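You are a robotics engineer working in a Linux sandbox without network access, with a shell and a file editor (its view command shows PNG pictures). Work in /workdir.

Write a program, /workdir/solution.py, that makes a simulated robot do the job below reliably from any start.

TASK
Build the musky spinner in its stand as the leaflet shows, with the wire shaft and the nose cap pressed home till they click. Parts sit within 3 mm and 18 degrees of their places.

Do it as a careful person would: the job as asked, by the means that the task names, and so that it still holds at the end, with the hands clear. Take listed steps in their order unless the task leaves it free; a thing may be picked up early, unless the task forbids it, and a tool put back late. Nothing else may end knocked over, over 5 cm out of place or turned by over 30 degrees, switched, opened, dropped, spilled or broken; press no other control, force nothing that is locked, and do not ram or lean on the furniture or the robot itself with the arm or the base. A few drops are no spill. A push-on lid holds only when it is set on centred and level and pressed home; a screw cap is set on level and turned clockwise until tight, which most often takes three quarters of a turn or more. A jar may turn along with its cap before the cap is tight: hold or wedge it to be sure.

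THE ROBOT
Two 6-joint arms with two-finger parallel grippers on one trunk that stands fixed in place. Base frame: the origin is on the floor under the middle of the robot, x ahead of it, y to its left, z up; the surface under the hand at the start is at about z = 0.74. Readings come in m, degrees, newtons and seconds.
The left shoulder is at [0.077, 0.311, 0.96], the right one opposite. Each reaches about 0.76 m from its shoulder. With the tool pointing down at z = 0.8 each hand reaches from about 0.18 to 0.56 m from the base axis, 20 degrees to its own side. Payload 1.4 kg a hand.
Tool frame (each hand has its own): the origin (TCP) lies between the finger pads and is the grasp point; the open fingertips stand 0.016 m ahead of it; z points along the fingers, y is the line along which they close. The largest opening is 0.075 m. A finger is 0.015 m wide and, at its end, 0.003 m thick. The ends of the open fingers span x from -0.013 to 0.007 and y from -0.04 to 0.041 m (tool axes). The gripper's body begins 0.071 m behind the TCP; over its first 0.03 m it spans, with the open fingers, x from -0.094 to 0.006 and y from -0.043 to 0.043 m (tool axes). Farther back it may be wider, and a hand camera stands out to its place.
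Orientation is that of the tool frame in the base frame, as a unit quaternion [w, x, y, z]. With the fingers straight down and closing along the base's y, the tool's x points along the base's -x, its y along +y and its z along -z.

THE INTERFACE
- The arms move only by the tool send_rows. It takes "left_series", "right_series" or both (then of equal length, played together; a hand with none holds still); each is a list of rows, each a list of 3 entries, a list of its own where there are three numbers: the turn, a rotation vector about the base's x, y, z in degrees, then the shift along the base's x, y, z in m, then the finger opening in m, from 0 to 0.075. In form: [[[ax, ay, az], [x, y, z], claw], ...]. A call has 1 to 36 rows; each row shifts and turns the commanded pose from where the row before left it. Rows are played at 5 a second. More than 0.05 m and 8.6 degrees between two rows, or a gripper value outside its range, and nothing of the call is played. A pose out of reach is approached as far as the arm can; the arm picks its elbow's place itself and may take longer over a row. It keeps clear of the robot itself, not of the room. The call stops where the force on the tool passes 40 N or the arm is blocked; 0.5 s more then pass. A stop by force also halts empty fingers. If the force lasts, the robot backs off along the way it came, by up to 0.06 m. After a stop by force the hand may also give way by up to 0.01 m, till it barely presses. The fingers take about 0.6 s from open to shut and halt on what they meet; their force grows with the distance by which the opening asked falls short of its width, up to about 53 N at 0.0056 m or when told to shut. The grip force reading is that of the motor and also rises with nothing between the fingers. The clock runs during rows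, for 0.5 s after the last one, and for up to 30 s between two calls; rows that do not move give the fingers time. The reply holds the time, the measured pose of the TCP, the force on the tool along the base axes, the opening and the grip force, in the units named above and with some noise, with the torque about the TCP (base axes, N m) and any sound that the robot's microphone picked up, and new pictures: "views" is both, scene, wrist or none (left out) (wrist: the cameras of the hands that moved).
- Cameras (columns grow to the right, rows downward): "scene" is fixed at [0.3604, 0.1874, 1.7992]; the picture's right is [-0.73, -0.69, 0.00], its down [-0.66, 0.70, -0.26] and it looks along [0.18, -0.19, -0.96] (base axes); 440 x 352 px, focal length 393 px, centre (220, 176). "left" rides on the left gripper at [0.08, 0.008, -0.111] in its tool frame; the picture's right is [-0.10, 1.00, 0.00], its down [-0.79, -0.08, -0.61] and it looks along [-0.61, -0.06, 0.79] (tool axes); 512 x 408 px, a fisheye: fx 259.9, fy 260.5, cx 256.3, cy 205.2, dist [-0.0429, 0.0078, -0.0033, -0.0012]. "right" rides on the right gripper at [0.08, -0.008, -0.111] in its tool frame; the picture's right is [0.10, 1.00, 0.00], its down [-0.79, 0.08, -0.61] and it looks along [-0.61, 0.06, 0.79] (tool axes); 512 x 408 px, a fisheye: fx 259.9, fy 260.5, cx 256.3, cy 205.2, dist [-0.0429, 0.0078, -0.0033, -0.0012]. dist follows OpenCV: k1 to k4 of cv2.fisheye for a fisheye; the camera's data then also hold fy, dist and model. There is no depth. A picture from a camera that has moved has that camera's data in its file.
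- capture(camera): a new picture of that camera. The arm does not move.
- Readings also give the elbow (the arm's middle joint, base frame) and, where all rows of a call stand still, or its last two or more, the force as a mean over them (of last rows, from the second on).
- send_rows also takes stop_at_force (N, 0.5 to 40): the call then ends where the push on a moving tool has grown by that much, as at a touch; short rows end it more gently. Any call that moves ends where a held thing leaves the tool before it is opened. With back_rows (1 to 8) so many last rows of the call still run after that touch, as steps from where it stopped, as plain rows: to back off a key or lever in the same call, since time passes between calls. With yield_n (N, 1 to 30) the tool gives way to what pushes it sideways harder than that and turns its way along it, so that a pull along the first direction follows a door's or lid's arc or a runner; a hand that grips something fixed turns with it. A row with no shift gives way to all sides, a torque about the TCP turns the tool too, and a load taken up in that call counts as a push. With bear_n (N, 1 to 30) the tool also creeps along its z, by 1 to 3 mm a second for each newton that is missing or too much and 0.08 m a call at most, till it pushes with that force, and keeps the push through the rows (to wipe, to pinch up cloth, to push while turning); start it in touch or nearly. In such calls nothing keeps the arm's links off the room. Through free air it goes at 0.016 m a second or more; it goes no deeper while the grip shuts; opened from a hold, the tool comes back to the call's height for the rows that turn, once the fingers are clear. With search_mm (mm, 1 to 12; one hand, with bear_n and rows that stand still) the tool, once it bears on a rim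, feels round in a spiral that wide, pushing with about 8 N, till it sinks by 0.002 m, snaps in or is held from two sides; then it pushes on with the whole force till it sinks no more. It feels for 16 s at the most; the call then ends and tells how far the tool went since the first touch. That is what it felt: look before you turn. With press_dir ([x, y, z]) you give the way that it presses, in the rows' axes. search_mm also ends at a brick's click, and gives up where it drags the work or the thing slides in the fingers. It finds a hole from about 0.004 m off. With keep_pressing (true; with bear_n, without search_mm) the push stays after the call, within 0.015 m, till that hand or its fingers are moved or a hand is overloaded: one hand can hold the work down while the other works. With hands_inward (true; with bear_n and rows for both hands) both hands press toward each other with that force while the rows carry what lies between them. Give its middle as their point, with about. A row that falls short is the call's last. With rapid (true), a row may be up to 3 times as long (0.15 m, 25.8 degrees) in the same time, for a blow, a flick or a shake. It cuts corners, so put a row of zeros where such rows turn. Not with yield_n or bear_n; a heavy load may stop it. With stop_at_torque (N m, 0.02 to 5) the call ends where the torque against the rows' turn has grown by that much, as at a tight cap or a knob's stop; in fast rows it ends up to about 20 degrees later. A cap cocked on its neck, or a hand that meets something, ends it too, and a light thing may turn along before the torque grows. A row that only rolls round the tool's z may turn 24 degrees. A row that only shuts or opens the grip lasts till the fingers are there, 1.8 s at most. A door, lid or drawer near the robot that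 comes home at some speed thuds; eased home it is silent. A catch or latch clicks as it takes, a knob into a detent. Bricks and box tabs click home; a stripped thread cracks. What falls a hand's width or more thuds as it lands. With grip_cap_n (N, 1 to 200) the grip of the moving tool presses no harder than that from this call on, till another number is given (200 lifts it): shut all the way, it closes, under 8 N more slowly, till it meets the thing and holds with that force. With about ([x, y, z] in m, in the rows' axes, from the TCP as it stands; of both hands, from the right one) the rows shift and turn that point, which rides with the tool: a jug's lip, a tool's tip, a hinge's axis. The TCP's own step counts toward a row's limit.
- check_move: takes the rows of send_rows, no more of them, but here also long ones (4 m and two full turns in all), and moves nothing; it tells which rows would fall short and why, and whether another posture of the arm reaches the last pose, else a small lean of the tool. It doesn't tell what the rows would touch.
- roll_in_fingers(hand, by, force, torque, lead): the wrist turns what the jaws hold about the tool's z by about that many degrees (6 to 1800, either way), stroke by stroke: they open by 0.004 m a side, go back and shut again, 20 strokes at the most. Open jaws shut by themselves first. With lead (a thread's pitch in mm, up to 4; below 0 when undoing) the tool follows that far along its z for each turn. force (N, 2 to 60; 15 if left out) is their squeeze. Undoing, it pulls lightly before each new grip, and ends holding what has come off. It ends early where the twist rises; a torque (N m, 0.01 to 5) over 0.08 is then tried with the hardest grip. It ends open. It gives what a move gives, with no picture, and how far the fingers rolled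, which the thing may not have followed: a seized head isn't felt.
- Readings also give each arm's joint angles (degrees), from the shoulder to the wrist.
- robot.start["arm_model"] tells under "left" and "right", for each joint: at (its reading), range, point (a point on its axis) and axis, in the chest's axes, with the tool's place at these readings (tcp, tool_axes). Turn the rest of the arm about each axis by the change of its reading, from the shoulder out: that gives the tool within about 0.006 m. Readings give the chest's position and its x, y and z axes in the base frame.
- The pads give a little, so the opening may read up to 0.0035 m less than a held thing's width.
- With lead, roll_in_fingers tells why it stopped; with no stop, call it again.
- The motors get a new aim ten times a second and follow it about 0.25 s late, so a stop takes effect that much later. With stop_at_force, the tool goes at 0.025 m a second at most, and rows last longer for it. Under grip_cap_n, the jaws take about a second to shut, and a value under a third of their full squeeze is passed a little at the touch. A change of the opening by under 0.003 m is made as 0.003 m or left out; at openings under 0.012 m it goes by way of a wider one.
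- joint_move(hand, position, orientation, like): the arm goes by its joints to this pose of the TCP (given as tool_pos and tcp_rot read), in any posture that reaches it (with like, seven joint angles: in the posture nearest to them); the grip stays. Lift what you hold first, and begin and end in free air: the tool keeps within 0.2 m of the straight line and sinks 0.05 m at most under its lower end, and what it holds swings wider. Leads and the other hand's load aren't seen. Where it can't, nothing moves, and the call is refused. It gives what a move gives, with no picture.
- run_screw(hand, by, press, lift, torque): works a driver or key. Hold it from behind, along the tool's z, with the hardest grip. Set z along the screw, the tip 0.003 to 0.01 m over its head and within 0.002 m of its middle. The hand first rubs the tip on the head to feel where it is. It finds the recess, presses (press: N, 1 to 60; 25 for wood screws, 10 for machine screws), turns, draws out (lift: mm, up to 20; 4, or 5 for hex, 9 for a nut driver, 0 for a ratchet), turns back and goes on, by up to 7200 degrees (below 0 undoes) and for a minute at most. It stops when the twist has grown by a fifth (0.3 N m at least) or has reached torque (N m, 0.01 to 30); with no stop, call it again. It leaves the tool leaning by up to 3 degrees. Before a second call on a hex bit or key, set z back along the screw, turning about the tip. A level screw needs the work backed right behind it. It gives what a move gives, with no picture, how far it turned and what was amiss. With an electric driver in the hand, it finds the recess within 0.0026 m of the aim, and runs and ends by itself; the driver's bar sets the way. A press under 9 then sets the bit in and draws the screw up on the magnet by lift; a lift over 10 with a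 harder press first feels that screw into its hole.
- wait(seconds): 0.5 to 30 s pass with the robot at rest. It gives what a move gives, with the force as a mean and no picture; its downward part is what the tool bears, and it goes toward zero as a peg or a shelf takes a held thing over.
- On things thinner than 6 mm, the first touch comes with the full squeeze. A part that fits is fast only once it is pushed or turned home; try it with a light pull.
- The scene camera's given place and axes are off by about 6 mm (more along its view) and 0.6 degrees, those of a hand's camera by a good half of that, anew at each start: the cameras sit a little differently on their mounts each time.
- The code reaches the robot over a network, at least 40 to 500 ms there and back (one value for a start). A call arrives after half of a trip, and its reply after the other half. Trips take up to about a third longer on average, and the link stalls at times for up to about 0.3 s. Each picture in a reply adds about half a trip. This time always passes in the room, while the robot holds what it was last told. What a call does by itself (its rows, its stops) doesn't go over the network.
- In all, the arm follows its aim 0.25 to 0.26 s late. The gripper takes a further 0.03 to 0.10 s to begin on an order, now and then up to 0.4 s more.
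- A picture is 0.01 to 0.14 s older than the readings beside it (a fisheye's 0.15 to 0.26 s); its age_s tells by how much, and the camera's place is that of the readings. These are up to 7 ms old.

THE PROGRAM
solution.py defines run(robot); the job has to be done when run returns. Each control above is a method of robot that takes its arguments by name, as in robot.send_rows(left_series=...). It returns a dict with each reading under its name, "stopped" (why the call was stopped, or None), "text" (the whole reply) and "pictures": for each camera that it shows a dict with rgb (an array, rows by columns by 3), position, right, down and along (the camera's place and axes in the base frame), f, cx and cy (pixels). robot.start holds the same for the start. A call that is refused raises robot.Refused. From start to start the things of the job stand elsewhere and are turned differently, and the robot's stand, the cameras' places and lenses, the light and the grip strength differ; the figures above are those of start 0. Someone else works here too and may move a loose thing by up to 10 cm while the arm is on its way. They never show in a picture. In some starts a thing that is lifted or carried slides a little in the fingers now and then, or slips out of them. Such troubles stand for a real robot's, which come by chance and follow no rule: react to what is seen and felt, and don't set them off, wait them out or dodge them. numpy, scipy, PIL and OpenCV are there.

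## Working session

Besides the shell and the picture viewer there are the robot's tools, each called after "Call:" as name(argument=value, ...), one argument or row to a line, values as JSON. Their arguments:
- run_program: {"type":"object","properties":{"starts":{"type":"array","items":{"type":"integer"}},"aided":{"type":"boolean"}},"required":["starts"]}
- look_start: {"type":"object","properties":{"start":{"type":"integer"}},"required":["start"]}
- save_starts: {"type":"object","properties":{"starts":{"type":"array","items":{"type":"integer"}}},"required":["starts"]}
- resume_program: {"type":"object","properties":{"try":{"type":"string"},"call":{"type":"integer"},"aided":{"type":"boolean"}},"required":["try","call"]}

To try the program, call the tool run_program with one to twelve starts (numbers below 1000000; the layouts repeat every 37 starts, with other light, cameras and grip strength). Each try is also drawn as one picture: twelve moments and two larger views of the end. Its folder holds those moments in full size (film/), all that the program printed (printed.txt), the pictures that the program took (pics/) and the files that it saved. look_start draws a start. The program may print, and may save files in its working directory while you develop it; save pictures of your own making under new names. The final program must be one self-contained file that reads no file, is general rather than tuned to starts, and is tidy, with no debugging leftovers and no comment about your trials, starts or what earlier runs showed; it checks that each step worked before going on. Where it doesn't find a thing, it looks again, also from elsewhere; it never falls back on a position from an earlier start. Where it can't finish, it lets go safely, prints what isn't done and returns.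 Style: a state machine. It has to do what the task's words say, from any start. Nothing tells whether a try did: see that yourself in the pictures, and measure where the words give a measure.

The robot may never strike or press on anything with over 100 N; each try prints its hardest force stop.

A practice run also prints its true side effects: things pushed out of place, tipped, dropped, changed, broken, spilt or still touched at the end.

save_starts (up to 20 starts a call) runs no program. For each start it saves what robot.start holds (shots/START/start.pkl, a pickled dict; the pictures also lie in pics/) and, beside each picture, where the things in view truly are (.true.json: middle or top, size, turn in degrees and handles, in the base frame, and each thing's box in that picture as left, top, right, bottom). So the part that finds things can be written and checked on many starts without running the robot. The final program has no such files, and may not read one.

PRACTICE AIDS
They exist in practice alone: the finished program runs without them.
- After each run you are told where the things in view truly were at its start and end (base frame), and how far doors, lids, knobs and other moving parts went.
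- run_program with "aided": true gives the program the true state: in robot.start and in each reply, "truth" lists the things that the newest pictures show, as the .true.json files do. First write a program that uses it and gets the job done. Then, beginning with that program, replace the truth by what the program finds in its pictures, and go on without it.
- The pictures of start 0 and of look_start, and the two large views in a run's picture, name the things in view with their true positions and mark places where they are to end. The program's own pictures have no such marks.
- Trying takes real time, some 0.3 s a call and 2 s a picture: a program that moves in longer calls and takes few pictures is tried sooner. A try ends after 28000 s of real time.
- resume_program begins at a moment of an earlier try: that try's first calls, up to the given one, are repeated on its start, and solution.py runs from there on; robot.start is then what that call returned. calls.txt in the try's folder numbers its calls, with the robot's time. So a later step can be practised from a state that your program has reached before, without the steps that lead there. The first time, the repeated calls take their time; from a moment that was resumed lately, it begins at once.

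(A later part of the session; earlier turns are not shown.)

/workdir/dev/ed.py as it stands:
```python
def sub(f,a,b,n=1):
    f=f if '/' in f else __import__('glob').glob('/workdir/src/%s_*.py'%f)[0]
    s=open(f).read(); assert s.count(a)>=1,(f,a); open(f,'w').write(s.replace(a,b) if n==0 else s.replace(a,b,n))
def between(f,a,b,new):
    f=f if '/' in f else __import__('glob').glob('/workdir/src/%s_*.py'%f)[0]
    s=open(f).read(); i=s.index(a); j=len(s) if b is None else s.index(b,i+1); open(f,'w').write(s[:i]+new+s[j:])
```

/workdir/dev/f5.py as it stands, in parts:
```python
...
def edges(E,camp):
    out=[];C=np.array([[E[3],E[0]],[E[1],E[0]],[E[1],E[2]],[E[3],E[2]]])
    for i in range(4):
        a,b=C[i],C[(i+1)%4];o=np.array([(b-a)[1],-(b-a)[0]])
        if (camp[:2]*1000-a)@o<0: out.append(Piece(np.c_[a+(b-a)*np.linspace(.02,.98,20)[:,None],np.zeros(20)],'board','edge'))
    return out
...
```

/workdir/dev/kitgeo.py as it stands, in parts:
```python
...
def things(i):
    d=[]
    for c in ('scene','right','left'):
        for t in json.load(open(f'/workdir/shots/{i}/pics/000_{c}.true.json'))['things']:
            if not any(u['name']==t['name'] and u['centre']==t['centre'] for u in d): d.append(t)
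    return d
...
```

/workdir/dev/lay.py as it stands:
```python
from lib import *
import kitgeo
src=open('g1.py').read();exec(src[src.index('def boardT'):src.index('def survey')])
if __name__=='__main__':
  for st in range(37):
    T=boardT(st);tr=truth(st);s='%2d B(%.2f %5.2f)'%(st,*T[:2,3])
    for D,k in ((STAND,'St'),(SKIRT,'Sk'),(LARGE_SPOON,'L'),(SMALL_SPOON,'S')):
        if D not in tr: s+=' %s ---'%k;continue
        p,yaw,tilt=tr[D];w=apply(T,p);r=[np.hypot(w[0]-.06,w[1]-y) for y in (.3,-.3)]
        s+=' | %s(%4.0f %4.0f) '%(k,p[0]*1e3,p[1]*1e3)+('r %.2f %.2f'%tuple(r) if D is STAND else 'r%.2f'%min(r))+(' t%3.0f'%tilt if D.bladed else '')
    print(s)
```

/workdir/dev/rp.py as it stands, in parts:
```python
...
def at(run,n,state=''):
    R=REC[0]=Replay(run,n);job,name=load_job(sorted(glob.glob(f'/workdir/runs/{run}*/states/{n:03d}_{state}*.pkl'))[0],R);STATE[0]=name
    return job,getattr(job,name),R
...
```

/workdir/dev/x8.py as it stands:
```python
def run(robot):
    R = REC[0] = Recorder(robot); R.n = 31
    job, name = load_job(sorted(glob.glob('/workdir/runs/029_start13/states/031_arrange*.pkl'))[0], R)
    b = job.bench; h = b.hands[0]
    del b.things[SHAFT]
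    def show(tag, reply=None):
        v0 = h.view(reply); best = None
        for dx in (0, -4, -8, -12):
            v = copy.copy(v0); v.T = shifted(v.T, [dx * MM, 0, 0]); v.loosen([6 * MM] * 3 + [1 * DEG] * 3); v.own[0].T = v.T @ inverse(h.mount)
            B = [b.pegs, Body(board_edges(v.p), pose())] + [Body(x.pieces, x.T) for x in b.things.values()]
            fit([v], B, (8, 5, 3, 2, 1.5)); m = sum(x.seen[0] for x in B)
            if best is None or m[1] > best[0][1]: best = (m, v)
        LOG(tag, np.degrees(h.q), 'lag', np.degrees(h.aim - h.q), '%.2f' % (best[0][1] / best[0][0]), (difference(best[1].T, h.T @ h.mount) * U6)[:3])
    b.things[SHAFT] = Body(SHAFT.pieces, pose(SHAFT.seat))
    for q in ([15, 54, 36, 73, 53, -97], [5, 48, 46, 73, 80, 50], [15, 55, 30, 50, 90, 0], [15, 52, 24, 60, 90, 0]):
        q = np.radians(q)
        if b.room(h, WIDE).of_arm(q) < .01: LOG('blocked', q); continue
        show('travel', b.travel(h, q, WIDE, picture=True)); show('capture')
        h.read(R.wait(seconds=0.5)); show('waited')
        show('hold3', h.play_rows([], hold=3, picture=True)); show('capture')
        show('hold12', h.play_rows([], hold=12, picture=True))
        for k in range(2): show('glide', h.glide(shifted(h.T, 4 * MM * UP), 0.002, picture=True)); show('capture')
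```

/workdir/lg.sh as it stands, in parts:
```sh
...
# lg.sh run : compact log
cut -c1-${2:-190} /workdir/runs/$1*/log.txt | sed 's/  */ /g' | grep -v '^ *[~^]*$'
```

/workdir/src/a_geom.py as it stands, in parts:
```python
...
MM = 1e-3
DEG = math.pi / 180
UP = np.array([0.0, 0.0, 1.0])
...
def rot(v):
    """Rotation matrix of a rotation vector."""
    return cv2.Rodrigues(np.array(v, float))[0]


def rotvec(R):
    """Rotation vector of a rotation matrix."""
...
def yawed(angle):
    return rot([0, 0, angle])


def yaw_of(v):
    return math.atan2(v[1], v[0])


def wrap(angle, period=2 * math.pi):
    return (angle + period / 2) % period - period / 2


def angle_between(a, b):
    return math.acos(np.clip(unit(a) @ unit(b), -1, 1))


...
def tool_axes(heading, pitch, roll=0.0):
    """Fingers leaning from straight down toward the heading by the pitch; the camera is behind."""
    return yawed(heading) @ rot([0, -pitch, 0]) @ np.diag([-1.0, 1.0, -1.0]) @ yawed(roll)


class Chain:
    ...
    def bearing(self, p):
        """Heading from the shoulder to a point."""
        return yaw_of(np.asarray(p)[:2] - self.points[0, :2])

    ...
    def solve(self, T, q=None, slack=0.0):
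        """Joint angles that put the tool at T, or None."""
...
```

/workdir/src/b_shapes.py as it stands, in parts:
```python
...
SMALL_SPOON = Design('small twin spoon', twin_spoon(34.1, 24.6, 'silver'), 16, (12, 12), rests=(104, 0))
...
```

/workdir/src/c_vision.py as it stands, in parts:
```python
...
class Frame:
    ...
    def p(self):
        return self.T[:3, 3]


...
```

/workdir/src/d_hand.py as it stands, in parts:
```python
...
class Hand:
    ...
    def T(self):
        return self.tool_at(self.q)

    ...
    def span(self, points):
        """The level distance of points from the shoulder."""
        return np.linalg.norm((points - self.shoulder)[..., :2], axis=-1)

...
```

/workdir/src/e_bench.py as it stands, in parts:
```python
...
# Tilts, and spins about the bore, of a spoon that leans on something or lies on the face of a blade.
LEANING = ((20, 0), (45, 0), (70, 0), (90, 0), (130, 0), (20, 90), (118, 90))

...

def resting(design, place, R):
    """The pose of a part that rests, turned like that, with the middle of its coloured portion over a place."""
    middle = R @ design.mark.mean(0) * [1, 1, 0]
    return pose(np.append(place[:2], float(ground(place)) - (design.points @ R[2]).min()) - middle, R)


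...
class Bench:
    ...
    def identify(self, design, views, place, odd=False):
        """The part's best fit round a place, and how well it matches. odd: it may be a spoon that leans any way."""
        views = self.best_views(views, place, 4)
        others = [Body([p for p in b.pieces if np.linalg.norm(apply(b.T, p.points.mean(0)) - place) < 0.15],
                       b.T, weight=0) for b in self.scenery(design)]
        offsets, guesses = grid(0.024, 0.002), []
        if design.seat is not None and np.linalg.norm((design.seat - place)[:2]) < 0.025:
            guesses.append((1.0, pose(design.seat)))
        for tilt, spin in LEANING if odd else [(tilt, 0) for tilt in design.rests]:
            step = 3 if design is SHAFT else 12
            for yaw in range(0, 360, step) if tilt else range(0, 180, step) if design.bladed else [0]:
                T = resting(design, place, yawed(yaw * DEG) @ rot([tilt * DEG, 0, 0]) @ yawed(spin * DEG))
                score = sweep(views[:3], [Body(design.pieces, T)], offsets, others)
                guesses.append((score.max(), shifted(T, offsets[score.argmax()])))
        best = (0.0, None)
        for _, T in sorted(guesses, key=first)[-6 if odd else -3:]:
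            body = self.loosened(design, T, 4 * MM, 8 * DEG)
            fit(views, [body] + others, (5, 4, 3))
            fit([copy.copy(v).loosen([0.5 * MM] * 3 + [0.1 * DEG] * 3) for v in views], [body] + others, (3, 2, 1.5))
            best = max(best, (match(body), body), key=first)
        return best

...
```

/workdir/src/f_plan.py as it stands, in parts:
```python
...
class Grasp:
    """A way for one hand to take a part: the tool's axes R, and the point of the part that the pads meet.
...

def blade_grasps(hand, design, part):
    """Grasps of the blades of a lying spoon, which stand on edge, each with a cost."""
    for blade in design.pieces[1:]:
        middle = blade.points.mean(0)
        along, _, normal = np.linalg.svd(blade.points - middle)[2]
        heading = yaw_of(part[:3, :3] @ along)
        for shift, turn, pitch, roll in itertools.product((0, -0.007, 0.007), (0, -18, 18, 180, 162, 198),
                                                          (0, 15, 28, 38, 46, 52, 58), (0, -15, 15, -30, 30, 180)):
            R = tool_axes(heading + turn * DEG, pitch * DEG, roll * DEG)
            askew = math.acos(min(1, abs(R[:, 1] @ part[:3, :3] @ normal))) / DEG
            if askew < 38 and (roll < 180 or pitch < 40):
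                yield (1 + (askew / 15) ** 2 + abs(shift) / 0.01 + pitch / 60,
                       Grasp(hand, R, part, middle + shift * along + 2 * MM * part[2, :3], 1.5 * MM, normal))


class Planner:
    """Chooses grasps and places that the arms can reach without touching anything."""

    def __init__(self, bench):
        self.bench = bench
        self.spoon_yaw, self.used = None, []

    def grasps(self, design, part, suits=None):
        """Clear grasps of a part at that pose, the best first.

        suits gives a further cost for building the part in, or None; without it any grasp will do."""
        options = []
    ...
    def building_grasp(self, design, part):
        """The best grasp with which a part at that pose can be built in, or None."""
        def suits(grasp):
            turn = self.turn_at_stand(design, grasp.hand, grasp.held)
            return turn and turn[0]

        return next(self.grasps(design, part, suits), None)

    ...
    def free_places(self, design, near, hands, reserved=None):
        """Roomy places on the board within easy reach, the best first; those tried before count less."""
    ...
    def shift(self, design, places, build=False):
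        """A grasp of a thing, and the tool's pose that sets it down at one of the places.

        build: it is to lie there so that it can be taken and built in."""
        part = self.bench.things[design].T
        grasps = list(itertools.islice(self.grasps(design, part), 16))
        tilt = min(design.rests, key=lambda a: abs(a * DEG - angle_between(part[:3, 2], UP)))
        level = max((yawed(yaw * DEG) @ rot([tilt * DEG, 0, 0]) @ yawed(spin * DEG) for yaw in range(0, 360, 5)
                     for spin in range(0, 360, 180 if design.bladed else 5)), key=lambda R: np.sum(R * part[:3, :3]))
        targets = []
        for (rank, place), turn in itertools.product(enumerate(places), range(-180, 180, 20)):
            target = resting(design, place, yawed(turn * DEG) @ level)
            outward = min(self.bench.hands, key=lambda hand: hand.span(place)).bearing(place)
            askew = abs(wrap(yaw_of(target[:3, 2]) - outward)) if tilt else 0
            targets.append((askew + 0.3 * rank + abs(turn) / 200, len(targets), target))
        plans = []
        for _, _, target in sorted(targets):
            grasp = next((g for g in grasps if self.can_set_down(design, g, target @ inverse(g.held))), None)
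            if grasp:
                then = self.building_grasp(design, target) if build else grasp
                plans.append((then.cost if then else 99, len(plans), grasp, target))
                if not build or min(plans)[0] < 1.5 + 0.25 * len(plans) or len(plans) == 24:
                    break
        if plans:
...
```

```bash
cd /workdir && cat dev/hook.py dev/rp.py dev/ed.py dev/q2.py dev/dry.py dev/drun.sh; ls runs | tail -20
```

```text
# ======================= development hooks (not part of the final program)
import pickle, time, os, sys, traceback, glob, io
np.set_printoptions(precision=2, suppress=True, linewidth=170)
U6 = np.array([1e3, 1e3, 1e3, 57.3, 57.3, 57.3])
_LOG = open('log.txt', 'w') if os.path.basename(os.getcwd())[:3].isdigit() else sys.stdout
def LOG(*a): print(*a, file=_LOG, flush=True)
class Recorder:
    def __init__(s, robot, n=0):
        s._r = robot; s.start = robot.start; s.Refused = robot.Refused; s.n = n; s.t = robot.start['time']
        s.f = open('rec.pkl', 'wb'); s._put('start', {}, robot.start)
    def _put(s, name, kw, r):
        r2 = dict(r); r2['n'] = s.n; r2['pictures'] = {c: {**p, 'rgb': cv2.imencode('.png', p['rgb'])[1]} for c, p in (r.get('pictures') or {}).items()}
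        pickle.dump((name, kw, r2), s.f); s.f.flush(); s.t = r.get('time', s.t); s.last = r
    def __getattr__(s, name):
        f = getattr(s._r, name)
        def call(**kw):
            r = f(**kw); s.n += 1; s._put(name, kw, r)
            for l in r.get('text', '').split('\n'):
                if not l.startswith(('time', 'left_', 'right_', 'chest', 'taken', 'stops so far')) and 'joints allow' not in l and l.strip() and 'picture' not in l: LOG('   [%d] TEXT' % s.n, l.replace('hand out of reach, approached as far as the arm can', 'SHORT')[:170])
            return r
        return call
_G = globals()
_NAMED = {id(v): k for k, v in list(_G.items()) if isinstance(v, (Design, type)) and getattr(v, '__module__', None) == Design.__module__ or k in ('PEGS',)}
for _d in [STAND] + LEAFLET: _NAMED[id(_d.pieces)] = 'P:' + _NAMED[id(_d)]
class _Pick(pickle.Pickler):
    def persistent_id(s, o):
        if isinstance(o, Recorder) or type(o).__name__ == 'Replay': return 'robot'
        return _NAMED.get(id(o))
def save_job(job, state, path):
    views, job.bench.views = job.bench.views, []
    with open(path, 'wb') as f: _Pick(f).dump((job, state))
    job.bench.views = views
def load_job(path, robot):
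    class U(pickle.Unpickler):
        def persistent_load(s, k): return robot if k == 'robot' else _G[k[2:]].pieces if k.startswith('P:') else _G[k]
    return U(open(path, 'rb')).load()
def draw(view,bodies,centre=None,half=50,s=4,gain=1.6,reach=1.5):
    c=view.centre if centre is None else (view.project(centre) if len(centre)==3 else np.array(centre))
    hx,hy=(half,half) if np.isscalar(half) else half
    x0,y0=int(c[0]-hx),int(c[1]-hy)
    M=np.array([[s,0,-(x0-.5)*s-.5],[0,s,-(y0-.5)*s-.5]],float)
    im=cv2.warpAffine((np.clip(view.image*gain/255,0,1)**.8*255).astype(np.uint8),M,(int(2*hx*s),int(2*hy*s)),flags=cv2.INTER_CUBIC)
    if bodies is not None:
      for o in outlines(view,bodies):
        off,cl=find_edges(view,o,reach)
        for u,d,k in zip(o.uv[o.usable],off,cl):
            p=(M@np.r_[u,1]*16).astype(int);cv2.circle(im,tuple(map(int,p)),14 if s>2 else 9,(0,255,0) if k>.4 and abs(d)<.7 else (255,0,0) if k>.4 else (0,120,255),-1,cv2.LINE_AA,4)
    return np.ascontiguousarray(im[::-1,::-1])
_fit = fit; LAST = []; REC = [None]; STATE = ['']
def fit(views, bodies, *a):
    _fit(views, bodies, *a); LAST[:] = [views, bodies]
def snap(tag, centre, half=50, s=3):
    try:
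        views, bodies = LAST; os.makedirs('fits', exist_ok=True)
        if views: cv2.imwrite('fits/%03d_%s.png' % (REC[0].n, tag), np.hstack([draw(v, bodies, centre, half, s) for v in views])[..., ::-1])
    except Exception as e: LOG('snap failed', repr(e))
def wrap_method(cls, name, after):
    if not hasattr(cls, name): return
    f = getattr(cls, name)
    def g(self, *a, **k):
        try: return f(self, *a, **k)
        finally:
            try: after(self, *a, **k)
            except Exception as e: LOG('hook', name, 'failed', repr(e))
    g.__name__ = name; setattr(cls, name, g)
def loose(): return [b for b in LAST[1] if len(b.x)]
def ms(b): return '/'.join('%.2f(%d)' % (match(b, i), b.seen[i, 0]) for i in range(len(b.seen)))
def _observe(j, *a):
    part, col = j.seen, j.col; T = inverse(j.stand.T) @ j.hand.T @ j.hand.held.T; v = OBS[0]
    LOG('   [%d] obs foot' % REC[0].n, T[:3, 3] * 1e3, 'tilt %.1f' % (j.offset()[2] / DEG), 'part', ms(part), (difference(part.T, part.prior) * U6)[:3], 'col', ms(col), (apply(col.T, UP * T[2, 3]) - apply(col.prior, UP * T[2, 3])) * 1e3,
        'w %.0f %.0fdeg' % (np.linalg.norm(v[1].p - part.p) * 1e3, angle_between(v[1].p - part.p, v[0].p - part.p) / DEG) if a[0][0] > 5 else '')
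    LAST[:] = [v, [OBS[1][0], col, part]]; snap('observe', j.hand.pads - UP * (.015 if not j.part.bladed else .02), (42, 50))
wrap_method(Job, 'observe', _observe)
OBS = [None, None]
_fh = Job.fit_held
def fit_held(j, views, others):
    OBS[:] = views, others; before = j.hand.held.T.copy()
    try: _fh(j, views, others)
    finally:
        b = j.seen; d = difference(j.hand.held.T, before) * U6
        if len(views) == 1:
            LOG('   [%d] held' % REC[0].n, ms(b), d, 'opening %.1f' % (j.hand.opening * 1e3)); LAST[:] = [views, [b]]; snap('held', j.hand.pads, 60)
        elif np.abs(d[:3]).max() > 1.5 or np.abs(d[3:]).max() > 3: LOG('   SLID', d)
Job.fit_held = fit_held
def _check(j):
    b = j.seen[0]; LOG('   [%d] check' % REC[0].n, ms(b), getattr(j, 'off', np.zeros(6)) * U6, 'yaw %.0f' % (yaw_of(b.T[:3, 0]) / DEG)); snap('check', b.p, 60)
wrap_method(Job, 'check', _check)
def _inspect(j):
    for (d, _), b, o in zip(j.built, j.seen, j.offs): LOG('   inspect', d.name, ms(b), None if o is None else o * U6)
    snap('inspect', j.stand.p + UP * .17, (60, 140), 2)
wrap_method(Job, 'inspect', _inspect)
def _measure(b, design, *a): x = loose()[0]; LOG('   [%d] measure' % REC[0].n, design.name, ms(x), x.p * 1e3, 'tilt %.0f' % (angle_between(x.T[:3, 2], UP) / DEG), difference(x.T, x.prior) * U6); snap('measure', middle_of(design, x.T), 55)
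wrap_method(Bench, 'measure', _measure)
_search = Bench.search
def search(b, design, views, *a):
    q, x = _search(b, design, views, *a)
    LOG('   [%d] search' % REC[0].n, design.name, '%.2f' % q, len(views), *((middle_of(design, x.T) * 1e3, 'tilt %.0f' % (angle_between(x.T[:3, 2], UP) / DEG)) if x else ()))
    if x: LAST[:] = [b.best_views(views, x.p, 3), [x]]; snap('search_' + design.name.split()[0], middle_of(design, x.T), 40)
    return q, x
Bench.search = search
def _register(b, view, *a, **k):
    if STATE[0] in ('fetch',) and loose():
        x = loose()[0]; LOG('   [%d] register' % REC[0].n, int(view.matched), (difference(view.T, view.tool @ view.hand.mount) * U6)[:3], 'part', ms(x), (difference(x.T, x.prior) * U6)[:3]); snap('pick', x.p, 70)
wrap_method(Bench, 'register', _register)
def _glide(h, T, *a, **k):
    if VERBOSE: LOG('      [%d] glide miss' % REC[0].n, (apply(h.T, PAD) - apply(T, PAD)) * 1e3, np.degrees(difference(h.T, T)[3:]), 'F', h.force)
wrap_method(Hand, 'glide', _glide)
wrap_method(Job, 'is_on', lambda j, d: LOG('   [%d] is_on' % REC[0].n, 'offset', np.array(j.offset()[:2]) * 1e3, 'tug %.1f' % (getattr(j, 'tugged', 0) * 1e3)))
wrap_method(Hand, 'stir', lambda h, r: LOG('   [%d] STIR' % REC[0].n, r, apply(h.T, PAD) * 1e3))
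def _rows(h, *a, **k):
    if STATE[0] == 'press': LOG('      [%d] press' % REC[0].n, apply(h.T, PAD) * 1e3, 'F', h.force, 'lag', np.degrees(h.aim - h.q), 'op %.1f' % (h.opening * 1e3))
wrap_method(Hand, 'play_rows', _rows)
_advance = Job.advance
def advance(job, state):
    R = REC[0]; STATE[0] = state.__name__; g = getattr(job, 'grasp', None)
    LOG('[%d] t=%.0f cpu=%.0f %s %s' % (R.n, R.t, time.process_time(), state.__name__, job.part.name if job.part else ''),
        '%s lean %.0f cost %.1f q %s' % (g.hand.name + (' SHIFT' if job.target is not None else ''), angle_between(g.held[:3, 2], -UP) / DEG, g.cost, np.degrees(g.q).round()) if state.__name__ == 'fetch' else '')
    for k in ('seen', 'col'): job.__dict__.pop(k, None)
    if isinstance(R, Recorder): os.makedirs('states', exist_ok=True); save_job(job, state.__name__, 'states/%03d_%s.pkl' % (R.n, state.__name__))
    if STOP and STOP(job, state): return None
    n = len(job.setbacks); nxt = _advance(job, state)
    if len(job.setbacks) > n: LOG('   [%d] TROUBLE' % R.n, job.setbacks[-1])
    return nxt
Job.advance = advance
RESUME = None; STOP = None; VERBOSE = False
def run(robot):
    R = REC[0] = Recorder(robot)
    try:
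        if RESUME:
            path = sorted(glob.glob('/workdir/runs/%s*/states/%03d_%s*.pkl' % RESUME))[0]; R.n = RESUME[1]
            job, name = load_job(path, R); state = getattr(job, name)
            while state: state = job.advance(state)
        else: Job(R).run()
    except Exception as e: LOG(''.join(l for l in traceback.format_exception(e) if ', in g\n' not in l)[-900:]); print(repr(e))
def _old(h, d):
    if 'frame' not in d: d['frame'] = pose(-d['origin'])
    h.__dict__.update(d)
Hand.__setstate__ = _old
"""offline replay: from rp import *; job,state,R=at('022',100,'align')"""
import sys,glob,pickle,os
exec(compile(''.join(open(f).read() for f in sorted(glob.glob('/workdir/src/[a-y]_*.py')))+open('/workdir/dev/hook.py').read(),'sol','exec'))
def records(run):
    f=open(glob.glob(f'/workdir/runs/{run}*')[0]+'/rec.pkl','rb');out=[]
    while True:
        try: out.append(pickle.load(f))
        except EOFError: return out
def decode(r):
    r=dict(r);r['pictures']={c:{**p,'rgb':cv2.imdecode(p['rgb'],1)} for c,p in r['pictures'].items()};return r
class Replay:
    class Refused(Exception): pass
    def __init__(s,run,n=0):
        L=records(run);s.start=decode(L[0][2]);s.L={r.get('n',i+1):(a,k,r) for i,(a,k,r) in enumerate(L[1:])};s.n=n;s.t=0
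    def __getattr__(s,name):
        if name.startswith('_'): raise AttributeError(name)
        def call(**kw):
            s.n+=1;assert s.L[s.n][0]==name,(s.n,name,s.L[s.n][0]);return decode(s.L[s.n][2])
        return call
def at(run,n,state=''):
    R=REC[0]=Replay(run,n);job,name=load_job(sorted(glob.glob(f'/workdir/runs/{run}*/states/{n:03d}_{state}*.pkl'))[0],R);STATE[0]=name
    return job,getattr(job,name),R
def snap(*a,**k): pass
def sheet(ims,cols=3,out='/tmp/p.png'):
    h=max(i.shape[0] for i in ims);w=max(i.shape[1] for i in ims);W=np.zeros((h*-(-len(ims)//cols),w*min(cols,len(ims)),3),np.uint8)
    for k,i in enumerate(ims): W[k//cols*h:k//cols*h+i.shape[0],k%cols*w:k%cols*w+i.shape[1]]=i
    cv2.imwrite(out,W[...,::-1])
def survey_of(run,upto=32):
    L=records(run);R=REC[0]=Replay(run);b=Bench(R);H={h.name:h for h in b.hands};views=[]
    for k,(name,kw,r) in enumerate(L[1:upto+1]):
        r=decode(r)
        if name=='capture':
            h=H[kw['camera']];h.robot=type('C',(),{'capture':lambda s,camera:r})();h.find_mount();h.robot=R
        else:
            h=H['left' if 'left_series' in kw else 'right'];h.read(r)
            if r['pictures']: views.append(h.view(r))
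    b.views=views[:12];b.find_board();b.refine_arms((6,4,3,2,1.5));b.refine_arms((3,2,1.5));b.views=views;b.refine_arms((3,2,1.5));return b
def sub(f,a,b,n=1):
    f=f if '/' in f else __import__('glob').glob('/workdir/src/%s_*.py'%f)[0]
    s=open(f).read(); assert s.count(a)>=1,(f,a); open(f,'w').write(s.replace(a,b) if n==0 else s.replace(a,b,n))
def between(f,a,b,new):
    f=f if '/' in f else __import__('glob').glob('/workdir/src/%s_*.py'%f)[0]
    s=open(f).read(); i=s.index(a); j=len(s) if b is None else s.index(b,i+1); open(f,'w').write(s[:i]+new+s[j:])
from rp import *
import collections
job,state,R=at('029_start17',379,'choose');b=job.bench;d=SMALL_SPOON;part=b.things[d].T
print(part, [h.span(part[:3,3]) for h in b.hands])
hand=b.hands[0]
opts=list(body_grasps(hand,d,part,(0,180)))+list(blade_grasps(hand,d,part))
itself=[skin_of(d.pieces,part)]
C=collections.Counter();rows=[]
for c,g in opts:
    k='B' if g.normal is not None else 'H'
    if g.short>2.6*MM: C[k,'short']+=1;continue
    if g.hand.span(apply(g.T,[-0.044,0,-0.167]))>.63: C[k,'far']+=1;continue
    q=hand.solve(g.T)
    if q is None: C[k,'ik']+=1;continue
    room=b.room(hand,g.opening,[d],alone=True,extra=itself)
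    a=min(room.of_tool(backed(g.T,s),EASE) for s in (.008,.018));ready=hand.solve(backed(g.T,STANDOFF),q);up=hand.solve(shifted(g.T,LIFT*UP),q)
    r0=Room(hand,np.vstack(itself),g.opening)
    rows.append((min(a,room.of_arm(q,EASE))*1e3,k,'%.1f'%c,'a %.1f'%(a*1e3),'at %.1f'%(room.of_arm(q,EASE)*1e3),'self %.1f'%(r0.of_tool(g.T,EASE)*1e3),ready is not None and '%.1f'%(room.of_arm(ready)*1e3),up is not None,'short %.1f'%(g.short*1e3),np.degrees(q).round(),'pitch %.0f'%(angle_between(g.T[:3,2],-UP)/DEG)))
print(C)
for r in sorted(rows,key=first)[::-1][:20]: print(r)
"""planning-only dry run over the layouts: python dry.py first last"""
import sys,time,io,contextlib
from lay import *
V='-v' in sys.argv
class Fake:
    class Refused(Exception): pass
    def __init__(s,st): s.start=pickle.load(open(f'/workdir/shots/{st}/start.pkl','rb'))
def play_rows(h,aims,hold=0,picture=False,**o):
    if len(aims): h.aim=aims[-1];h.q=h.aim-h.lead(h.aim) if not h.burden else h.aim-h.lead(h.aim-h.lead(h.aim-h.lead(h.q)))
    h.opening=h.claw if h.claw>0 else max(.002,JOB[0].grasp.width-.001);h.clicked=True
    return {}
def drive(h,path,free=True,opening=None,**o): h.claw=h.claw if opening is None else opening;h.q=h.aim=path[-1];h.opening=h.claw if h.claw>0 else h.opening;h.nrows+=len(path);return {}
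Hand.play_rows=play_rows;Hand.drive=drive;Hand.bear=lambda h,w:None;Hand.nrows=0
Hand.sway=lambda h,s:h.pads
class DV:
    def __init__(s,h): s.T=h.T@h.mount;s.p=s.T[:3,3]
Hand.view=lambda h,reply=None:DV(h)
Bench.register=lambda b,v,*a,**k:v
def measure(b,d):
    if len(b.look_at(middle_of(d,b.things[d].T),distances=(0.17,0.21,0.26,0.34),without=[d]))<2: OUT.append('FEWVIEWS')
Bench.measure=measure
import lib;lib.match=lambda *a:1.0
Bench.find_bore=lambda *a:None;Job.fit_held=lambda *a:None;Job.observe=lambda *a:None
Job.fit_on_stand=lambda j,v,p:[np.zeros(6) for _ in p]
Job.press=lambda j:(OUT.append('F%d/%.0f'%(j.hand.strength(j.hand.q),wrap(yaw_of(j.hand.T[:3,2])-j.hand.bearing(j.stand.p))/DEG)),j.release)[1]
_post=Planner.post
def post(p,w,point,facing,*a):
    q=_post(p,w,point,facing,*a)
    if q is not None:
        c=apply(w.tool_at(q),w.mount[:3,3]);d=np.linalg.norm(c-point);a=abs(wrap(yaw_of(point-c)-facing))/DEG
        if d>.26 or a<70: OUT.append('w%.0f/%.0f'%(d*100,a))
    return q
Planner.post=post
JOB=[None];OUT=[]
def setup(st,seed,topple=False):
    rng=np.random.default_rng(seed);job=JOB[0]=Job(Fake(st));b=job.bench;T=boardT(st);tr=truth(st)
    for h in b.hands:
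        h.errors=Hand.USUAL+Hand.SPREAD*rng.normal(size=24)*np.r_[.3,.5,.5,.5,.5,.5,.2,.1,[.5]*16]
        h.frame=pose(-T[:3,3]);h.errors[0]+=0;h.q=np.radians([-12,-5,100,50,90,0])
    for D,(p,yaw,tilt) in tr.items():
        t=0 if tilt<45 or not D.bladed else [a for a in D.rests if a][0]
        if topple and D is LARGE_SPOON and t==0: t=110;p=p+yawed(rng.uniform(0,6.28))@[.025,0,0]
        b.place(D,resting(D,p,yawed(rng.uniform(0,2*math.pi) if D.bladed else 0)@rot([t*DEG,0,0])))
    job.surveyed=True;return job
if __name__=='__main__':
  a=[x for x in sys.argv[1:] if x[0]!='-'];seed=int(a[1]) if len(a)>1 else 0
  for st in eval(a[0]):
    job=setup(st,st+100*seed,(st+seed)%2);OUT[:]=[];state=job.arrange;t=time.time();n=0
    while state and n<150:
        k=len(job.setbacks);n+=1
        if state==job.fetch:
            g=job.grasp;OUT.append('%s%s%.0f%s'%(''.join(w[0] for w in job.part.name.split()),g.hand.name[0].upper(),angle_between(g.held[:3,2],-UP)/DEG,('*' if g.normal is None else '#') if job.target is not None else '')+('(%.1f)'%g.cost if g.cost>4 else ''))
        name=state.__name__
        with contextlib.redirect_stdout(io.StringIO()): state=job.advance(state)
        if len(job.setbacks)>k: OUT.append('!!%s: %s'%(name,job.setbacks[-1]));break
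    print(st,'%.0fs'%(time.time()-t),'r %.2f %.2f'%tuple(h.span(job.stand.p) for h in job.bench.hands),' '.join(OUT),flush=True)
#!/bin/bash
# drun.sh seed [list]: dry run on two processors
cd /workdir/dev; L=${2:-range(37)}
timeout 560 python dry.py "list($L)[0::2]" $1 > /tmp/d0.txt 2>&1 &
timeout 560 python dry.py "list($L)[1::2]" $1 > /tmp/d1.txt 2>&1; wait
cat /tmp/d0.txt /tmp/d1.txt | sort -n -s | sed -E 's/ s[LR]5[07] bw[LR]5[07] frb[LR]50 bb[LR]50 gb[LR]50/ ../; s/ wb[LR]50 srb[LR]50/ ../' | cut -c1-200
024_start0
025_start1
025_start6
026_start1
027_start1
028_start10
028_start13
028_start15
028_start4
028_start8
029_start10
029_start11
029_start12
029_start13
029_start14
029_start15
029_start17
029_start9
030_start13
031_start13
```

```bash
cd /workdir/dev && python lay.py 2>&1 | cut -c1-200
```

```text
 0 B(0.55  0.08) | St( -86  -43) r 0.49 0.52 | Sk( -69  278) r0.41 | L( 150 -257) r0.66 t  8 | S( -52   55) r0.46 t104
 1 B(0.48  0.02) | St(  -6  -53) r 0.53 0.50 | Sk( -43  243) r0.39 | L( 109 -224) r0.54 t  0 | S( -67  129) r0.39 t104
 2 B(0.48  0.12) | St( -40    3) r 0.42 0.57 | Sk( 100  277) r0.54 | L( 107 -244) r0.55 t  0 | S( 165 -115) r0.65 t 93
 3 B(0.49  0.14) | St( -50  -21) r 0.42 0.57 | Sk( 166  205) r0.60 | L(  27 -198) r0.51 t  0 | S(  70  -59) r0.54 t104
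 4 B(0.53  0.09) | St( -41    7) r 0.48 0.59 | Sk( -40  252) r0.43 | L( -19 -269) r0.48 t  0 | S(  85  193) r0.55 t 85
 5 B(0.55  0.07) | St( -22    5) r 0.52 0.60 | Sk(   1  183) r0.49 | L(  35 -188) r0.56 t  0 | S( 103   63) r0.62 t104
 6 B(0.49  0.14) | St( -70  -12) r 0.40 0.56 | Sk(  93  267) r0.53 | L(  52 -248) r0.52 t  0 | S(  42  -49) r0.52 t104
 7 B(0.54  0.09) | St( -83   24) r 0.44 0.58 | Sk(  54  216) r0.54 | L(   3 -248) r0.50 t  0 | S(  74   13) r0.59 t104
 8 B(0.51  0.12) | St(  68   25) r 0.54 0.68 | Sk(  50  243) r0.51 | L(  54 -229) r0.54 t  0 | S( -35    2) r0.45 t104
 9 B(0.45  0.12) | St( -39  -12) r 0.40 0.54 | Sk(-137  171) r0.25 | L(  71 -169) r0.53 t110 | S( 122  -40) r0.55 t104
10 B(0.45  0.09) | St( -26   17) r 0.41 0.55 | Sk(-135  126) r0.27 | L(  30 -222) r0.46 t  0 | S( -22 -113) r0.47 t104
11 B(0.48  0.13) | St( -77  -23) r 0.39 0.53 | Sk(  24  191) r0.44 | L(  94 -232) r0.55 t  5 | S( 194   28) r0.63 t110
12 B(0.49  0.13) | St(  44  -42) r 0.52 0.61 | Sk(  63  259) r0.49 | L( 111 -275) r0.57 t100 | S(  16 -134) r0.54 t104
13 B(0.49  0.13) | St( -52  -28) r 0.43 0.55 | Sk(-118  215) r0.31 | L( 118 -216) r0.59 t  0 | S(  79   21) r0.53 t104
14 B(0.49  0.13) | St( -38   22) r 0.42 0.60 | Sk( 150  213) r0.58 | L(  59 -255) r0.53 t  0 | S(   8  -94) r0.52 t104
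15 B(0.48  0.14) | St(  67  -10) r 0.52 0.65 | Sk( -21  241) r0.41 | L(  74 -257) r0.52 t  0 | S(  61 -114) r0.55 t104
16 B(0.55 -0.03) | St( -70  -16) r 0.54 0.49 | Sk(-150  167) r0.37 | L(-150 -168) r0.36 t  0 | S( 183   14) r0.73 t114
17 B(0.48  0.14) | St(  71   19) r 0.51 0.67 | Sk(  -4  188) r0.41 | L(-127   45) r0.32 t  0 | S( 184  146) r0.60 t119
18 B(0.40  0.14) | St( -93  -30) r 0.31 0.48 | Sk( -25  263) r0.34 | L( 123 -212) r0.51 t  0 | S(  27   19) r0.40 t104
19 B(0.50  0.08) | St(  10   -0) r 0.50 0.58 | Sk(-114  180) r0.32 | L(  73 -187) r0.55 t  0 | S( -53  -51) r0.48 t104
20 B(0.50  0.14) | St( -85   26) r 0.37 0.58 | Sk(-157  205) r0.28 | L( 127 -230) r0.60 t  0 | S(  19  -67) r0.51 t104
21 B(0.50  0.13) | St(   8  -36) r 0.49 0.59 | Sk( 106  254) r0.55 | L( 168 -255) r0.63 t  8 | S( -26   74) r0.42 t104
22 B(0.40  0.14) | St( 111   22) r 0.47 0.65 | Sk( -63  266) r0.29 | L(-164   41) r0.22 t100 | S(  23   29) r0.39 t104
23 B(0.43  0.13) | St(  52  -30) r 0.47 0.58 | Sk(-124  197) r0.25 | L( 111 -243) r0.52 t110 | S( 123  164) r0.49 t104
24 B(0.49  0.13) | St( -57   -4) r 0.41 0.56 | Sk( -46  251) r0.39 | L(  48 -221) r0.52 t  0 | S( 107  -46) r0.58 t104
25 B(0.39  0.12) | St( -30   19) r 0.34 0.54 | Sk(-120  232) r0.22 | L( 165 -212) r0.54 t100 | S(  83   50) r0.43 t104
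26 B(0.52  0.09) | St( -19  -33) r 0.51 0.57 | Sk(   2  243) r0.47 | L(  23 -190) r0.53 t  0 | S(  74    7) r0.57 t104
27 B(0.48  0.14) | St( -94  -11) r 0.37 0.54 | Sk( 128  249) r0.57 | L( 141 -188) r0.61 t  0 | S(  38  -92) r0.53 t104
28 B(0.48  0.13) | St( -10  -23) r 0.46 0.58 | Sk( 145  218) r0.57 | L(  49 -276) r0.50 t100 | S( -12 -169) r0.49 t104
29 B(0.48  0.13) | St( -64   13) r 0.39 0.57 | Sk( 166  231) r0.59 | L(  10 -263) r0.46 t  0 | S(  50   -4) r0.50 t104
30 B(0.45  0.12) | St(-101    4) r 0.34 0.51 | Sk(  65  194) r0.45 | L(  48 -219) r0.48 t  0 | S(  52   74) r0.45 t104
31 B(0.39  0.13) | St( -82  -15) r 0.32 0.48 | Sk(-157  133) r0.18 | L( 135 -190) r0.53 t  0 | S( 105  169) r0.44 t104
32 B(0.40  0.12) | St( -83   34) r 0.29 0.52 | Sk(  15  208) r0.35 | L(  80 -252) r0.46 t  0 | S( 125 -112) r0.55 t104
33 B(0.44  0.12) | St(-105   -4) r 0.34 0.50 | Sk( 111  261) r0.50 | L(  91 -246) r0.51 t  0 | S( 154  -95) r0.61 t104
34 B(0.55 -0.01) | St( -61  -15) r 0.53 0.51 | Sk(  38  218) r0.53 | L(-112 -218) r0.38 t104 | S( 163   -8) r0.71 t 93
35 B(0.55  0.08) | St( -87  -24) r 0.47 0.53 | Sk( 133  248) r0.63 | L( 146 -213) r0.64 t  0 | S(  51   48) r0.57 t104
36 B(0.54  0.09) | St(  -6   36) r 0.51 0.64 | Sk(-122  198) r0.37 | L(  -2 -286) r0.48 t120 | S(  11  -78) r0.57 t104
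```

```bash
cd /workdir/dev && cat > _e.py <<'EOF'
from ed import *
between('f','def blade_grasps','class Planner','''def blade_grasps(hand, design, part):
    """Grasps of a blade of a lying spoon by its faces, each with a cost."""
    for blade in design.pieces[1:]:
        middle = blade.points.mean(0)
        along, _, normal = np.linalg.svd(blade.points - middle)[2]
        heading = yaw_of(part[:3, :3] @ normal)
        for turn, pitch, roll in itertools.product(range(0, 360, 15), (0, 15, 28, 38, 46, 52, 58),
                                                   (0, -15, 15, -30, 30, -45, 45, 180)):
            R = tool_axes(heading + turn * DEG, pitch * DEG, roll * DEG)
            askew = math.acos(min(1, abs(R[:, 1] @ part[:3, :3] @ normal))) / DEG
            if askew < 40 and (roll < 180 or pitch < 40) and (pitch or not roll):
                for shift in (0, -0.007, 0.007):
                    yield (1 + (askew / 15) ** 2 + abs(shift) / 0.01 + pitch / 60,
                           Grasp(hand, R, part, middle + shift * along + 2 * MM * part[2, :3], 1.5 * MM, normal))


def nearest_rest(design, R):
    """Of the ways in which a part can rest on level ground, the one that is nearest to a turn R."""
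    rests = [(tilt, spin) for tilt in design.rests for spin in range(0, 360, 180 if design.bladed else 5)]
    rests += [(ON_FACE, 90), (ON_FACE, 270)] * design.bladed
    turns = [tilted(0, tilt, spin) for tilt, spin in rests]
    turns = [yawed(math.atan2(M[1, 0] - M[0, 1], M[0, 0] + M[1, 1])) @ L for L in turns for M in [R @ L.T]]
    return max(turns, key=lambda L: np.sum(L * R))


''')
between('f','        tilt = min(design.rests, key','        targets = []','''        level = nearest_rest(design, part[:3, :3])
''')
sub('f',"if tilt else 0\n            targets","if level[2, 2] < 0.7 else 0\n            targets")
sub('e','''LEANING = ((20, 0), (45, 0), (70, 0), (90, 0), (130, 0), (20, 90), (118, 90))''','''ON_FACE = 118
LEANING = ((20, 0), (45, 0), (70, 0), (90, 0), (130, 0), (20, 90), (ON_FACE, 90))''')
sub('e','''def resting(design''','''def tilted(yaw, tilt, spin):
    """A part's turn, from angles in degrees: spun about its bore, tilted, and then turned about the vertical."""
    return yawed(yaw * DEG) @ rot([tilt * DEG, 0, 0]) @ yawed(spin * DEG)


def resting(design''')
sub('e',"yawed(yaw * DEG) @ rot([tilt * DEG, 0, 0]) @ yawed(spin * DEG))\n                score","tilted(yaw, tilt, spin))\n                score")
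EOF
python _e.py && cat > q3.py <<'EOF'
from rp import *
import time
job,state,R=at('029_start17',379,'choose');b=job.bench;p=job.planner;d=SMALL_SPOON;part=b.things[d].T
print(part, [h.span(part[:3,3]) for h in b.hands])
t=time.time()
gs=list(itertools.islice(p.grasps(d,part),16));print(len(gs),time.time()-t)
for g in gs[:8]: print(g.hand.name,'%.1f'%g.cost,g.normal is not None,np.degrees(g.q).round(),'pitch %.0f'%(angle_between(g.T[:3,2],-UP)/DEG),'askew %.0f'%(np.linalg.norm(rotvec(g.held[:3,:3]@g.approach[:3,:3]))/DEG))
places=p.free_places(d,part[:3,3],b.hands);print(np.array(places)*1e3)
t=time.time();g,T=p.shift(d,places,build=True);print(time.time()-t,g.cost,T@g.held)
th=p.building_grasp(d,T@g.held);print(th and (th.hand.name,th.cost,angle_between(th.held[:3,2],-UP)/DEG))
for yaw in range(0,360,30):
    for dd in (SMALL_SPOON,):
        t=time.time();th=p.building_grasp(dd,resting(dd,places[0],tilted(yaw,118,90)));print(yaw,'%.1f'%(time.time()-t),th and (th.hand.name,th.cost,angle_between(th.held[:3,2],-UP)/DEG))
EOF
python q3.py
```

```text
[[-0.22 -0.92 -0.32  0.18]
 [-0.44  0.39 -0.81  0.14]
 [ 0.87 -0.03 -0.49  0.  ]
 [ 0.    0.    0.    1.  ]] [np.float64(0.5933484811180506), np.float64(0.8289426998302835)]
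16 1.8928732872009277
left 2.8 True [-9. 55. 78.  4. 56. -7.] pitch 52 askew 5
left 2.9 True [-10.  54.  84.  -8.  51.  -5.] pitch 58 askew 2
left 3.2 True [-8. 57. 69. 16. 60. -9.] pitch 46 askew 8
left 3.3 True [-11.  54.  84.  -6.  51.  -5.] pitch 58 askew 2
left 3.3 True [-9. 55. 77.  5. 55. -7.] pitch 52 askew 5
left 3.7 True [ -8.  53.  80.   3.  56. -21.] pitch 52 askew 15
left 3.8 True [ -5.  48.  92. -11.  69.  -7.] pitch 52 askew 17
left 3.8 True [ -7.  49.  97. -23.  66.   9.] pitch 58 askew 15
[[  0.  60.   0.]
 [ 15. 225.   0.]
 [ 30.  30.   0.]
 [-45.  60.   0.]
 [ 45. -15.   0.]
 [ 75.  30.   0.]]
3.368354082107544 2.823254128282456 [[ 0.14 -0.96  0.26  0.02]
 [-0.45 -0.3  -0.84  0.21]
 [ 0.88  0.   -0.47  0.01]
 [ 0.    0.    0.    1.  ]]
('left', np.float64(3.983808976229322), 90.00000000000001)
0 0.1 None
30 0.1 None
60 0.1 None
90 0.1 None
120 0.1 None
150 0.2 ('left', np.float64(3.7330460841383766), 90.0)
180 0.1 None
210 0.1 None
240 0.1 None
270 0.1 None
300 0.1 None
330 0.1 None
```

```bash
cd /workdir/dev && cat > _e.py <<'EOF'
from ed import *
between('f','def nearest_rest','class Planner','''def ways_to_rest(design, R):
    """How a part that is turned like R may be laid on level ground, each way with a cost.

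    That is the nearest of its rests; a spoon that lies on its face had better be rolled onto its edges."""
    def nearest(rests):
        turns = [tilted(0, tilt, spin) for tilt, spin in rests]
        turns = [yawed(math.atan2(M[1, 0] - M[0, 1], M[0, 0] + M[1, 1])) @ L for L in turns for M in [R @ L.T]]
        return max(turns, key=lambda L: np.sum(L * R))

    level = nearest(itertools.product(design.rests, range(0, 360, 180 if design.bladed else 5)))
    face = nearest([(ON_FACE, 90), (ON_FACE, 270)])
    if design.bladed and np.sum(face * R) > np.sum(level * R):
        return [(0, nearest([(max(design.rests), spin)])) for spin in (0, 180)] + [(2, face)]
    return [(0, level)]


''')
between('f','        level = nearest_rest','        plans = []','''        targets = []
        for (cost, level), (rank, place), turn in itertools.product(ways_to_rest(design, part[:3, :3]),
                                                                    enumerate(places), range(-180, 180, 20)):
            target = resting(design, place, yawed(turn * DEG) @ level)
            outward = min(self.bench.hands, key=lambda hand: hand.span(place)).bearing(place)
            askew = abs(wrap(yaw_of(target[:3, 2]) - outward)) if level[2, 2] < 0.7 else 0
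            targets.append((cost + askew + 0.3 * rank + abs(turn) / 200, len(targets), target))
''')
EOF
python _e.py && sed -i '/^for yaw in range/,$d' q3.py && cat >> q3.py <<'EOF'
print(np.degrees(g.q).round(),np.degrees(g.hand.solve(T)).round())
EOF
python q3.py | tail -8
```

```text
 [ 45. -15.   0.]
 [ 75.  30.   0.]]
3.8478055000305176 2.823254128282456 [[ 0.56  0.2   0.8  -0.04]
 [ 0.83 -0.14 -0.55  0.05]
 [ 0.    0.97 -0.24  0.01]
 [ 0.    0.    0.    1.  ]]
('left', np.float64(2.7478024829029106), 90.00000000000003)
[-9. 55. 78.  4. 56. -7.] [ -5.  39. 117.  19.  59. 107.]
```

```bash
cd /workdir && grep -H -E "SLID|TROUBLE" runs/02[5-9]*/log.txt | sed 's/  */ /g; s#runs/##; s#/log.txt##' | cut -c1-150 | head -70
```

```text
025_start1: SLID [-1.22 -0.06 2.27 -0.02 -3.34 -0.01]
025_start1: SLID [ 1.58 0.03 -2.02 0.07 8.94 -0.07]
025_start1: [263] TROUBLE the large twin spoon is not where it was
025_start1: [302] TROUBLE the large twin spoon is nowhere to be seen
025_start1: [328] TROUBLE the large twin spoon is not where it was
025_start1: [355] TROUBLE the large twin spoon is not where it was
025_start1: [362] TROUBLE the right arm cannot reach
025_start1: [364] TROUBLE the large twin spoon is not where it was
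025_start1: [365] TROUBLE row 1 steps farther than a row can; nothing moved
025_start1: [435] TROUBLE the second red bead is not where it was
025_start1: [482] TROUBLE the second red bead is not on the stand
025_start1: [584] TROUBLE the second red bead is not on the stand
025_start1: [589] TROUBLE the second red bead cannot be taken
025_start1: [593] TROUBLE the second red bead cannot be taken
025_start1: [597] TROUBLE the second red bead cannot be taken
025_start1: [601] TROUBLE the second red bead cannot be taken
025_start1: [605] TROUBLE the second red bead cannot be taken
025_start6: [8] TROUBLE the right camera does not show the fingers clearly
025_start6: [16] TROUBLE the right camera does not show the fingers clearly
025_start6: [24] TROUBLE the right camera does not show the fingers clearly
025_start6: [32] TROUBLE the right camera does not show the fingers clearly
025_start6: [40] TROUBLE the right camera does not show the fingers clearly
025_start6: [48] TROUBLE the right camera does not show the fingers clearly
025_start6: [56] TROUBLE the right camera does not show the fingers clearly
025_start6: [64] TROUBLE the right camera does not show the fingers clearly
028_start10: [97] TROUBLE stopped in row 7 (left hand): the arm was blocked; the commanded pose is now the measured one
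028_start10: [126] TROUBLE stopped in row 7 (left hand): the force on the tool passed its limit at 54 N (the readings are from after the stop); the co
028_start10: SLID [-2.37 -0.02 -1.3 -0.09 -0.82 0.13]
028_start10: [150] TROUBLE the left arm falls short
028_start10: [153] TROUBLE stopped in row 19 (left hand): the arm was blocked (hand on something outside); the commanded pose is now the measured one
028_start10: [163] TROUBLE the stand is not where it was
028_start10: [194] TROUBLE the wire shaft is not where it was
028_start10: [203] TROUBLE no clear way for the right hand
028_start10: [213] TROUBLE the wire shaft is not where it was
028_start13: SLID [ 0.87 0.03 -0.89 -0.13 5.11 0.22]
028_start13: SLID [-0.8 -0.01 0.67 0.12 -5.51 -0.23]
028_start13: SLID [ 0.47 0.01 -1.07 -0.01 9.64 -0. ]
028_start13: SLID [ 1.6 0.01 -1.81 -0.05 6.19 0.07]
028_start13: [275] TROUBLE the large twin spoon is not where it was
028_start13: [416] TROUBLE the small twin spoon is not where it was
028_start13: [422] TROUBLE the small twin spoon is not where it was
028_start13: [431] TROUBLE the small twin spoon is not where it was
028_start13: [442] TROUBLE the small twin spoon is not where it was
028_start13: [451] TROUBLE the small twin spoon is not where it was
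028_start13: [460] TROUBLE the small twin spoon is not where it was
028_start13: [466] TROUBLE the small twin spoon is not where it was
028_start13: [476] TROUBLE the small twin spoon is not where it was
028_start15: [62] TROUBLE no clear way for the left hand
028_start15: [90] TROUBLE no clear way for the left hand
028_start15: [118] TROUBLE no clear way for the left hand
028_start15: [146] TROUBLE no clear way for the left hand
028_start15: [174] TROUBLE no clear way for the left hand
028_start15: [202] TROUBLE no clear way for the left hand
028_start15: [230] TROUBLE no clear way for the left hand
028_start15: [257] TROUBLE no clear way for the left hand
028_start4: SLID [ 0.23 -0.03 -0.87 -0.08 5.13 0.17]
028_start4: SLID [-0.11 0.06 0.59 0.07 -3.28 -0.12]
028_start4: SLID [-1.17 0.02 1.94 -0.02 -0.07 0.05]
028_start4: SLID [-1.25 -0.05 1.39 0.21 -8.04 -0.36]
028_start4: SLID [ 1.33 0.02 -1.35 -0.25 10.7 0.42]
028_start4: SLID [ 0.48 0.01 -2.96 0.02 14.68 -0.05]
028_start4: SLID [ 2.03 0.04 -2.6 0.07 9.05 -0.08]
028_start4: SLID [-0.69 0.06 0.58 0.08 -3.21 -0.11]
028_start4: [272] TROUBLE the large twin spoon is not where it was
028_start8: SLID [ 0.54 0.06 -2.04 0.11 12.14 -0.22]
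028_start8: SLID [ 0.68 -0.02 -1.73 0.03 2.49 -0.09]
028_start8: [182] TROUBLE the stand does not show where it should
028_start8: SLID [-0.79 -0.03 2.8 0.01 -8.35 -0.02]
028_start8: SLID [ 0.36 -0.05 -1.85 -0.01 8.56 0. ]
028_start8: SLID [-0.05 -0.01 0.44 0.02 -3.4 -0.1 ]
```

```bash
cd /workdir && grep -H -E "SLID|TROUBLE|STIR" runs/029*/log.txt | sed 's/  */ /g; s#runs/029_##; s#/log.txt##' | cut -c1-120 | awk '{k=$1; c[k]++; if (c[k]<=9) print}'; for d in runs/029*; do echo $d $(grep -c . $d/log.txt) $(grep -E '^\[' $d/log.txt | tail -1); done
```

```text
start10: SLID [ 2.41 -0.06 -4.05 -0.07 5.9 -0.16]
start10: [122] STIR 0.0018000000000000002 [-59.3 -31.18 306.88]
start10: [131] STIR 0.0018000000000000002 [-55.26 -29.61 307.93]
start10: [517] STIR 0.0018000000000000002 [-56.24 -34.12 267.75]
start11: SLID [ 3.13 0.06 -3.78 0.18 4.55 -0.23]
start11: [91] STIR 0.0018000000000000002 [-74.5 -25.31 309.34]
start11: [102] STIR 0.0018000000000000002 [-72.34 -26.01 308.96]
start11: [115] STIR 0.0018000000000000002 [-77.78 -23.92 305.39]
start11: SLID [ 1.12 0.04 -1.74 -0. 0.01 0. ]
start11: [200] STIR 0.0018000000000000002 [-74.77 -23.49 265.96]
start11: [265] STIR 0.0018000000000000002 [-79. -22.09 261.84]
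start11: [292] TROUBLE the large twin spoon does not show in the fingers
start11: [302] TROUBLE the large twin spoon is not where it was
start12: [166] STIR 0.0018000000000000002 [-96.47 -47.32 269.7 ]
start12: [204] STIR 0.0018000000000000002 [-94.9 -49.09 260.95]
start12: SLID [ 1.78 -0.06 -2.45 -0. -0. 0. ]
start12: [271] STIR 0.0018000000000000002 [-94.94 -48.58 264.68]
start12: [516] STIR 0.0018000000000000002 [-93.4 -49.72 268.65]
start13: SLID [-0.85 -0.01 1.73 -0. 0. 0. ]
start13: [282] TROUBLE the large twin spoon is not where it was
start13: [392] STIR 0.0018000000000000002 [-80.86 -58.62 269.95]
start13: [432] TROUBLE the small twin spoon is not where it was
start13: SLID [-0.83 -0.08 1.65 -0. -0. 0. ]
start14: SLID [ 1.03 0.02 -2.24 -0.09 2.31 0.07]
start14: SLID [-1.37 0.02 1.67 0. 0.01 -0. ]
start14: [283] TROUBLE the large twin spoon is not where it was
start14: [367] STIR 0.0018000000000000002 [-104.2 -49.02 270.33]
start15: [293] TROUBLE the large twin spoon is not where it was
start15: SLID [-0.38 0.06 0.23 0.67 3.02 0.26]
start15: [346] STIR 0.0018000000000000002 [-84.5 -55.6 265.73]
start15: SLID [-0.44 -0.01 0.15 -0.06 3.68 0.42]
start17: [272] TROUBLE the large twin spoon is not where it was
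start17: [377] TROUBLE the small twin spoon cannot be taken
start17: [379] TROUBLE the small twin spoon cannot be taken
start17: [381] TROUBLE the small twin spoon cannot be taken
start17: [383] TROUBLE the small twin spoon cannot be taken
start17: [385] TROUBLE the small twin spoon cannot be taken
start17: [387] TROUBLE the small twin spoon cannot be taken
start17: [389] TROUBLE the small twin spoon cannot be taken
start17: [391] TROUBLE the small twin spoon cannot be taken
start9: [453] STIR 0.0018000000000000002 [-63.65 -56.54 268.04]
start9: [480] STIR 0.0018000000000000002 [-58.31 -55.09 265.89]
runs/029_start10 284 [552] t=1428 cpu=210 report nose cap
runs/029_start11 253 [434] t=1277 cpu=175 report white bead
runs/029_start12 277 [537] t=1382 cpu=215 report nose cap
runs/029_start13 280 [506] t=1217 cpu=149 report nose cap
runs/029_start14 293 [565] t=1574 cpu=167 report nose cap
runs/029_start15 275 [527] t=1345 cpu=200 report nose cap
runs/029_start17 234 [393] t=1024 cpu=145 report small twin spoon
runs/029_start9 256 [499] t=1268 cpu=138 report nose cap
```

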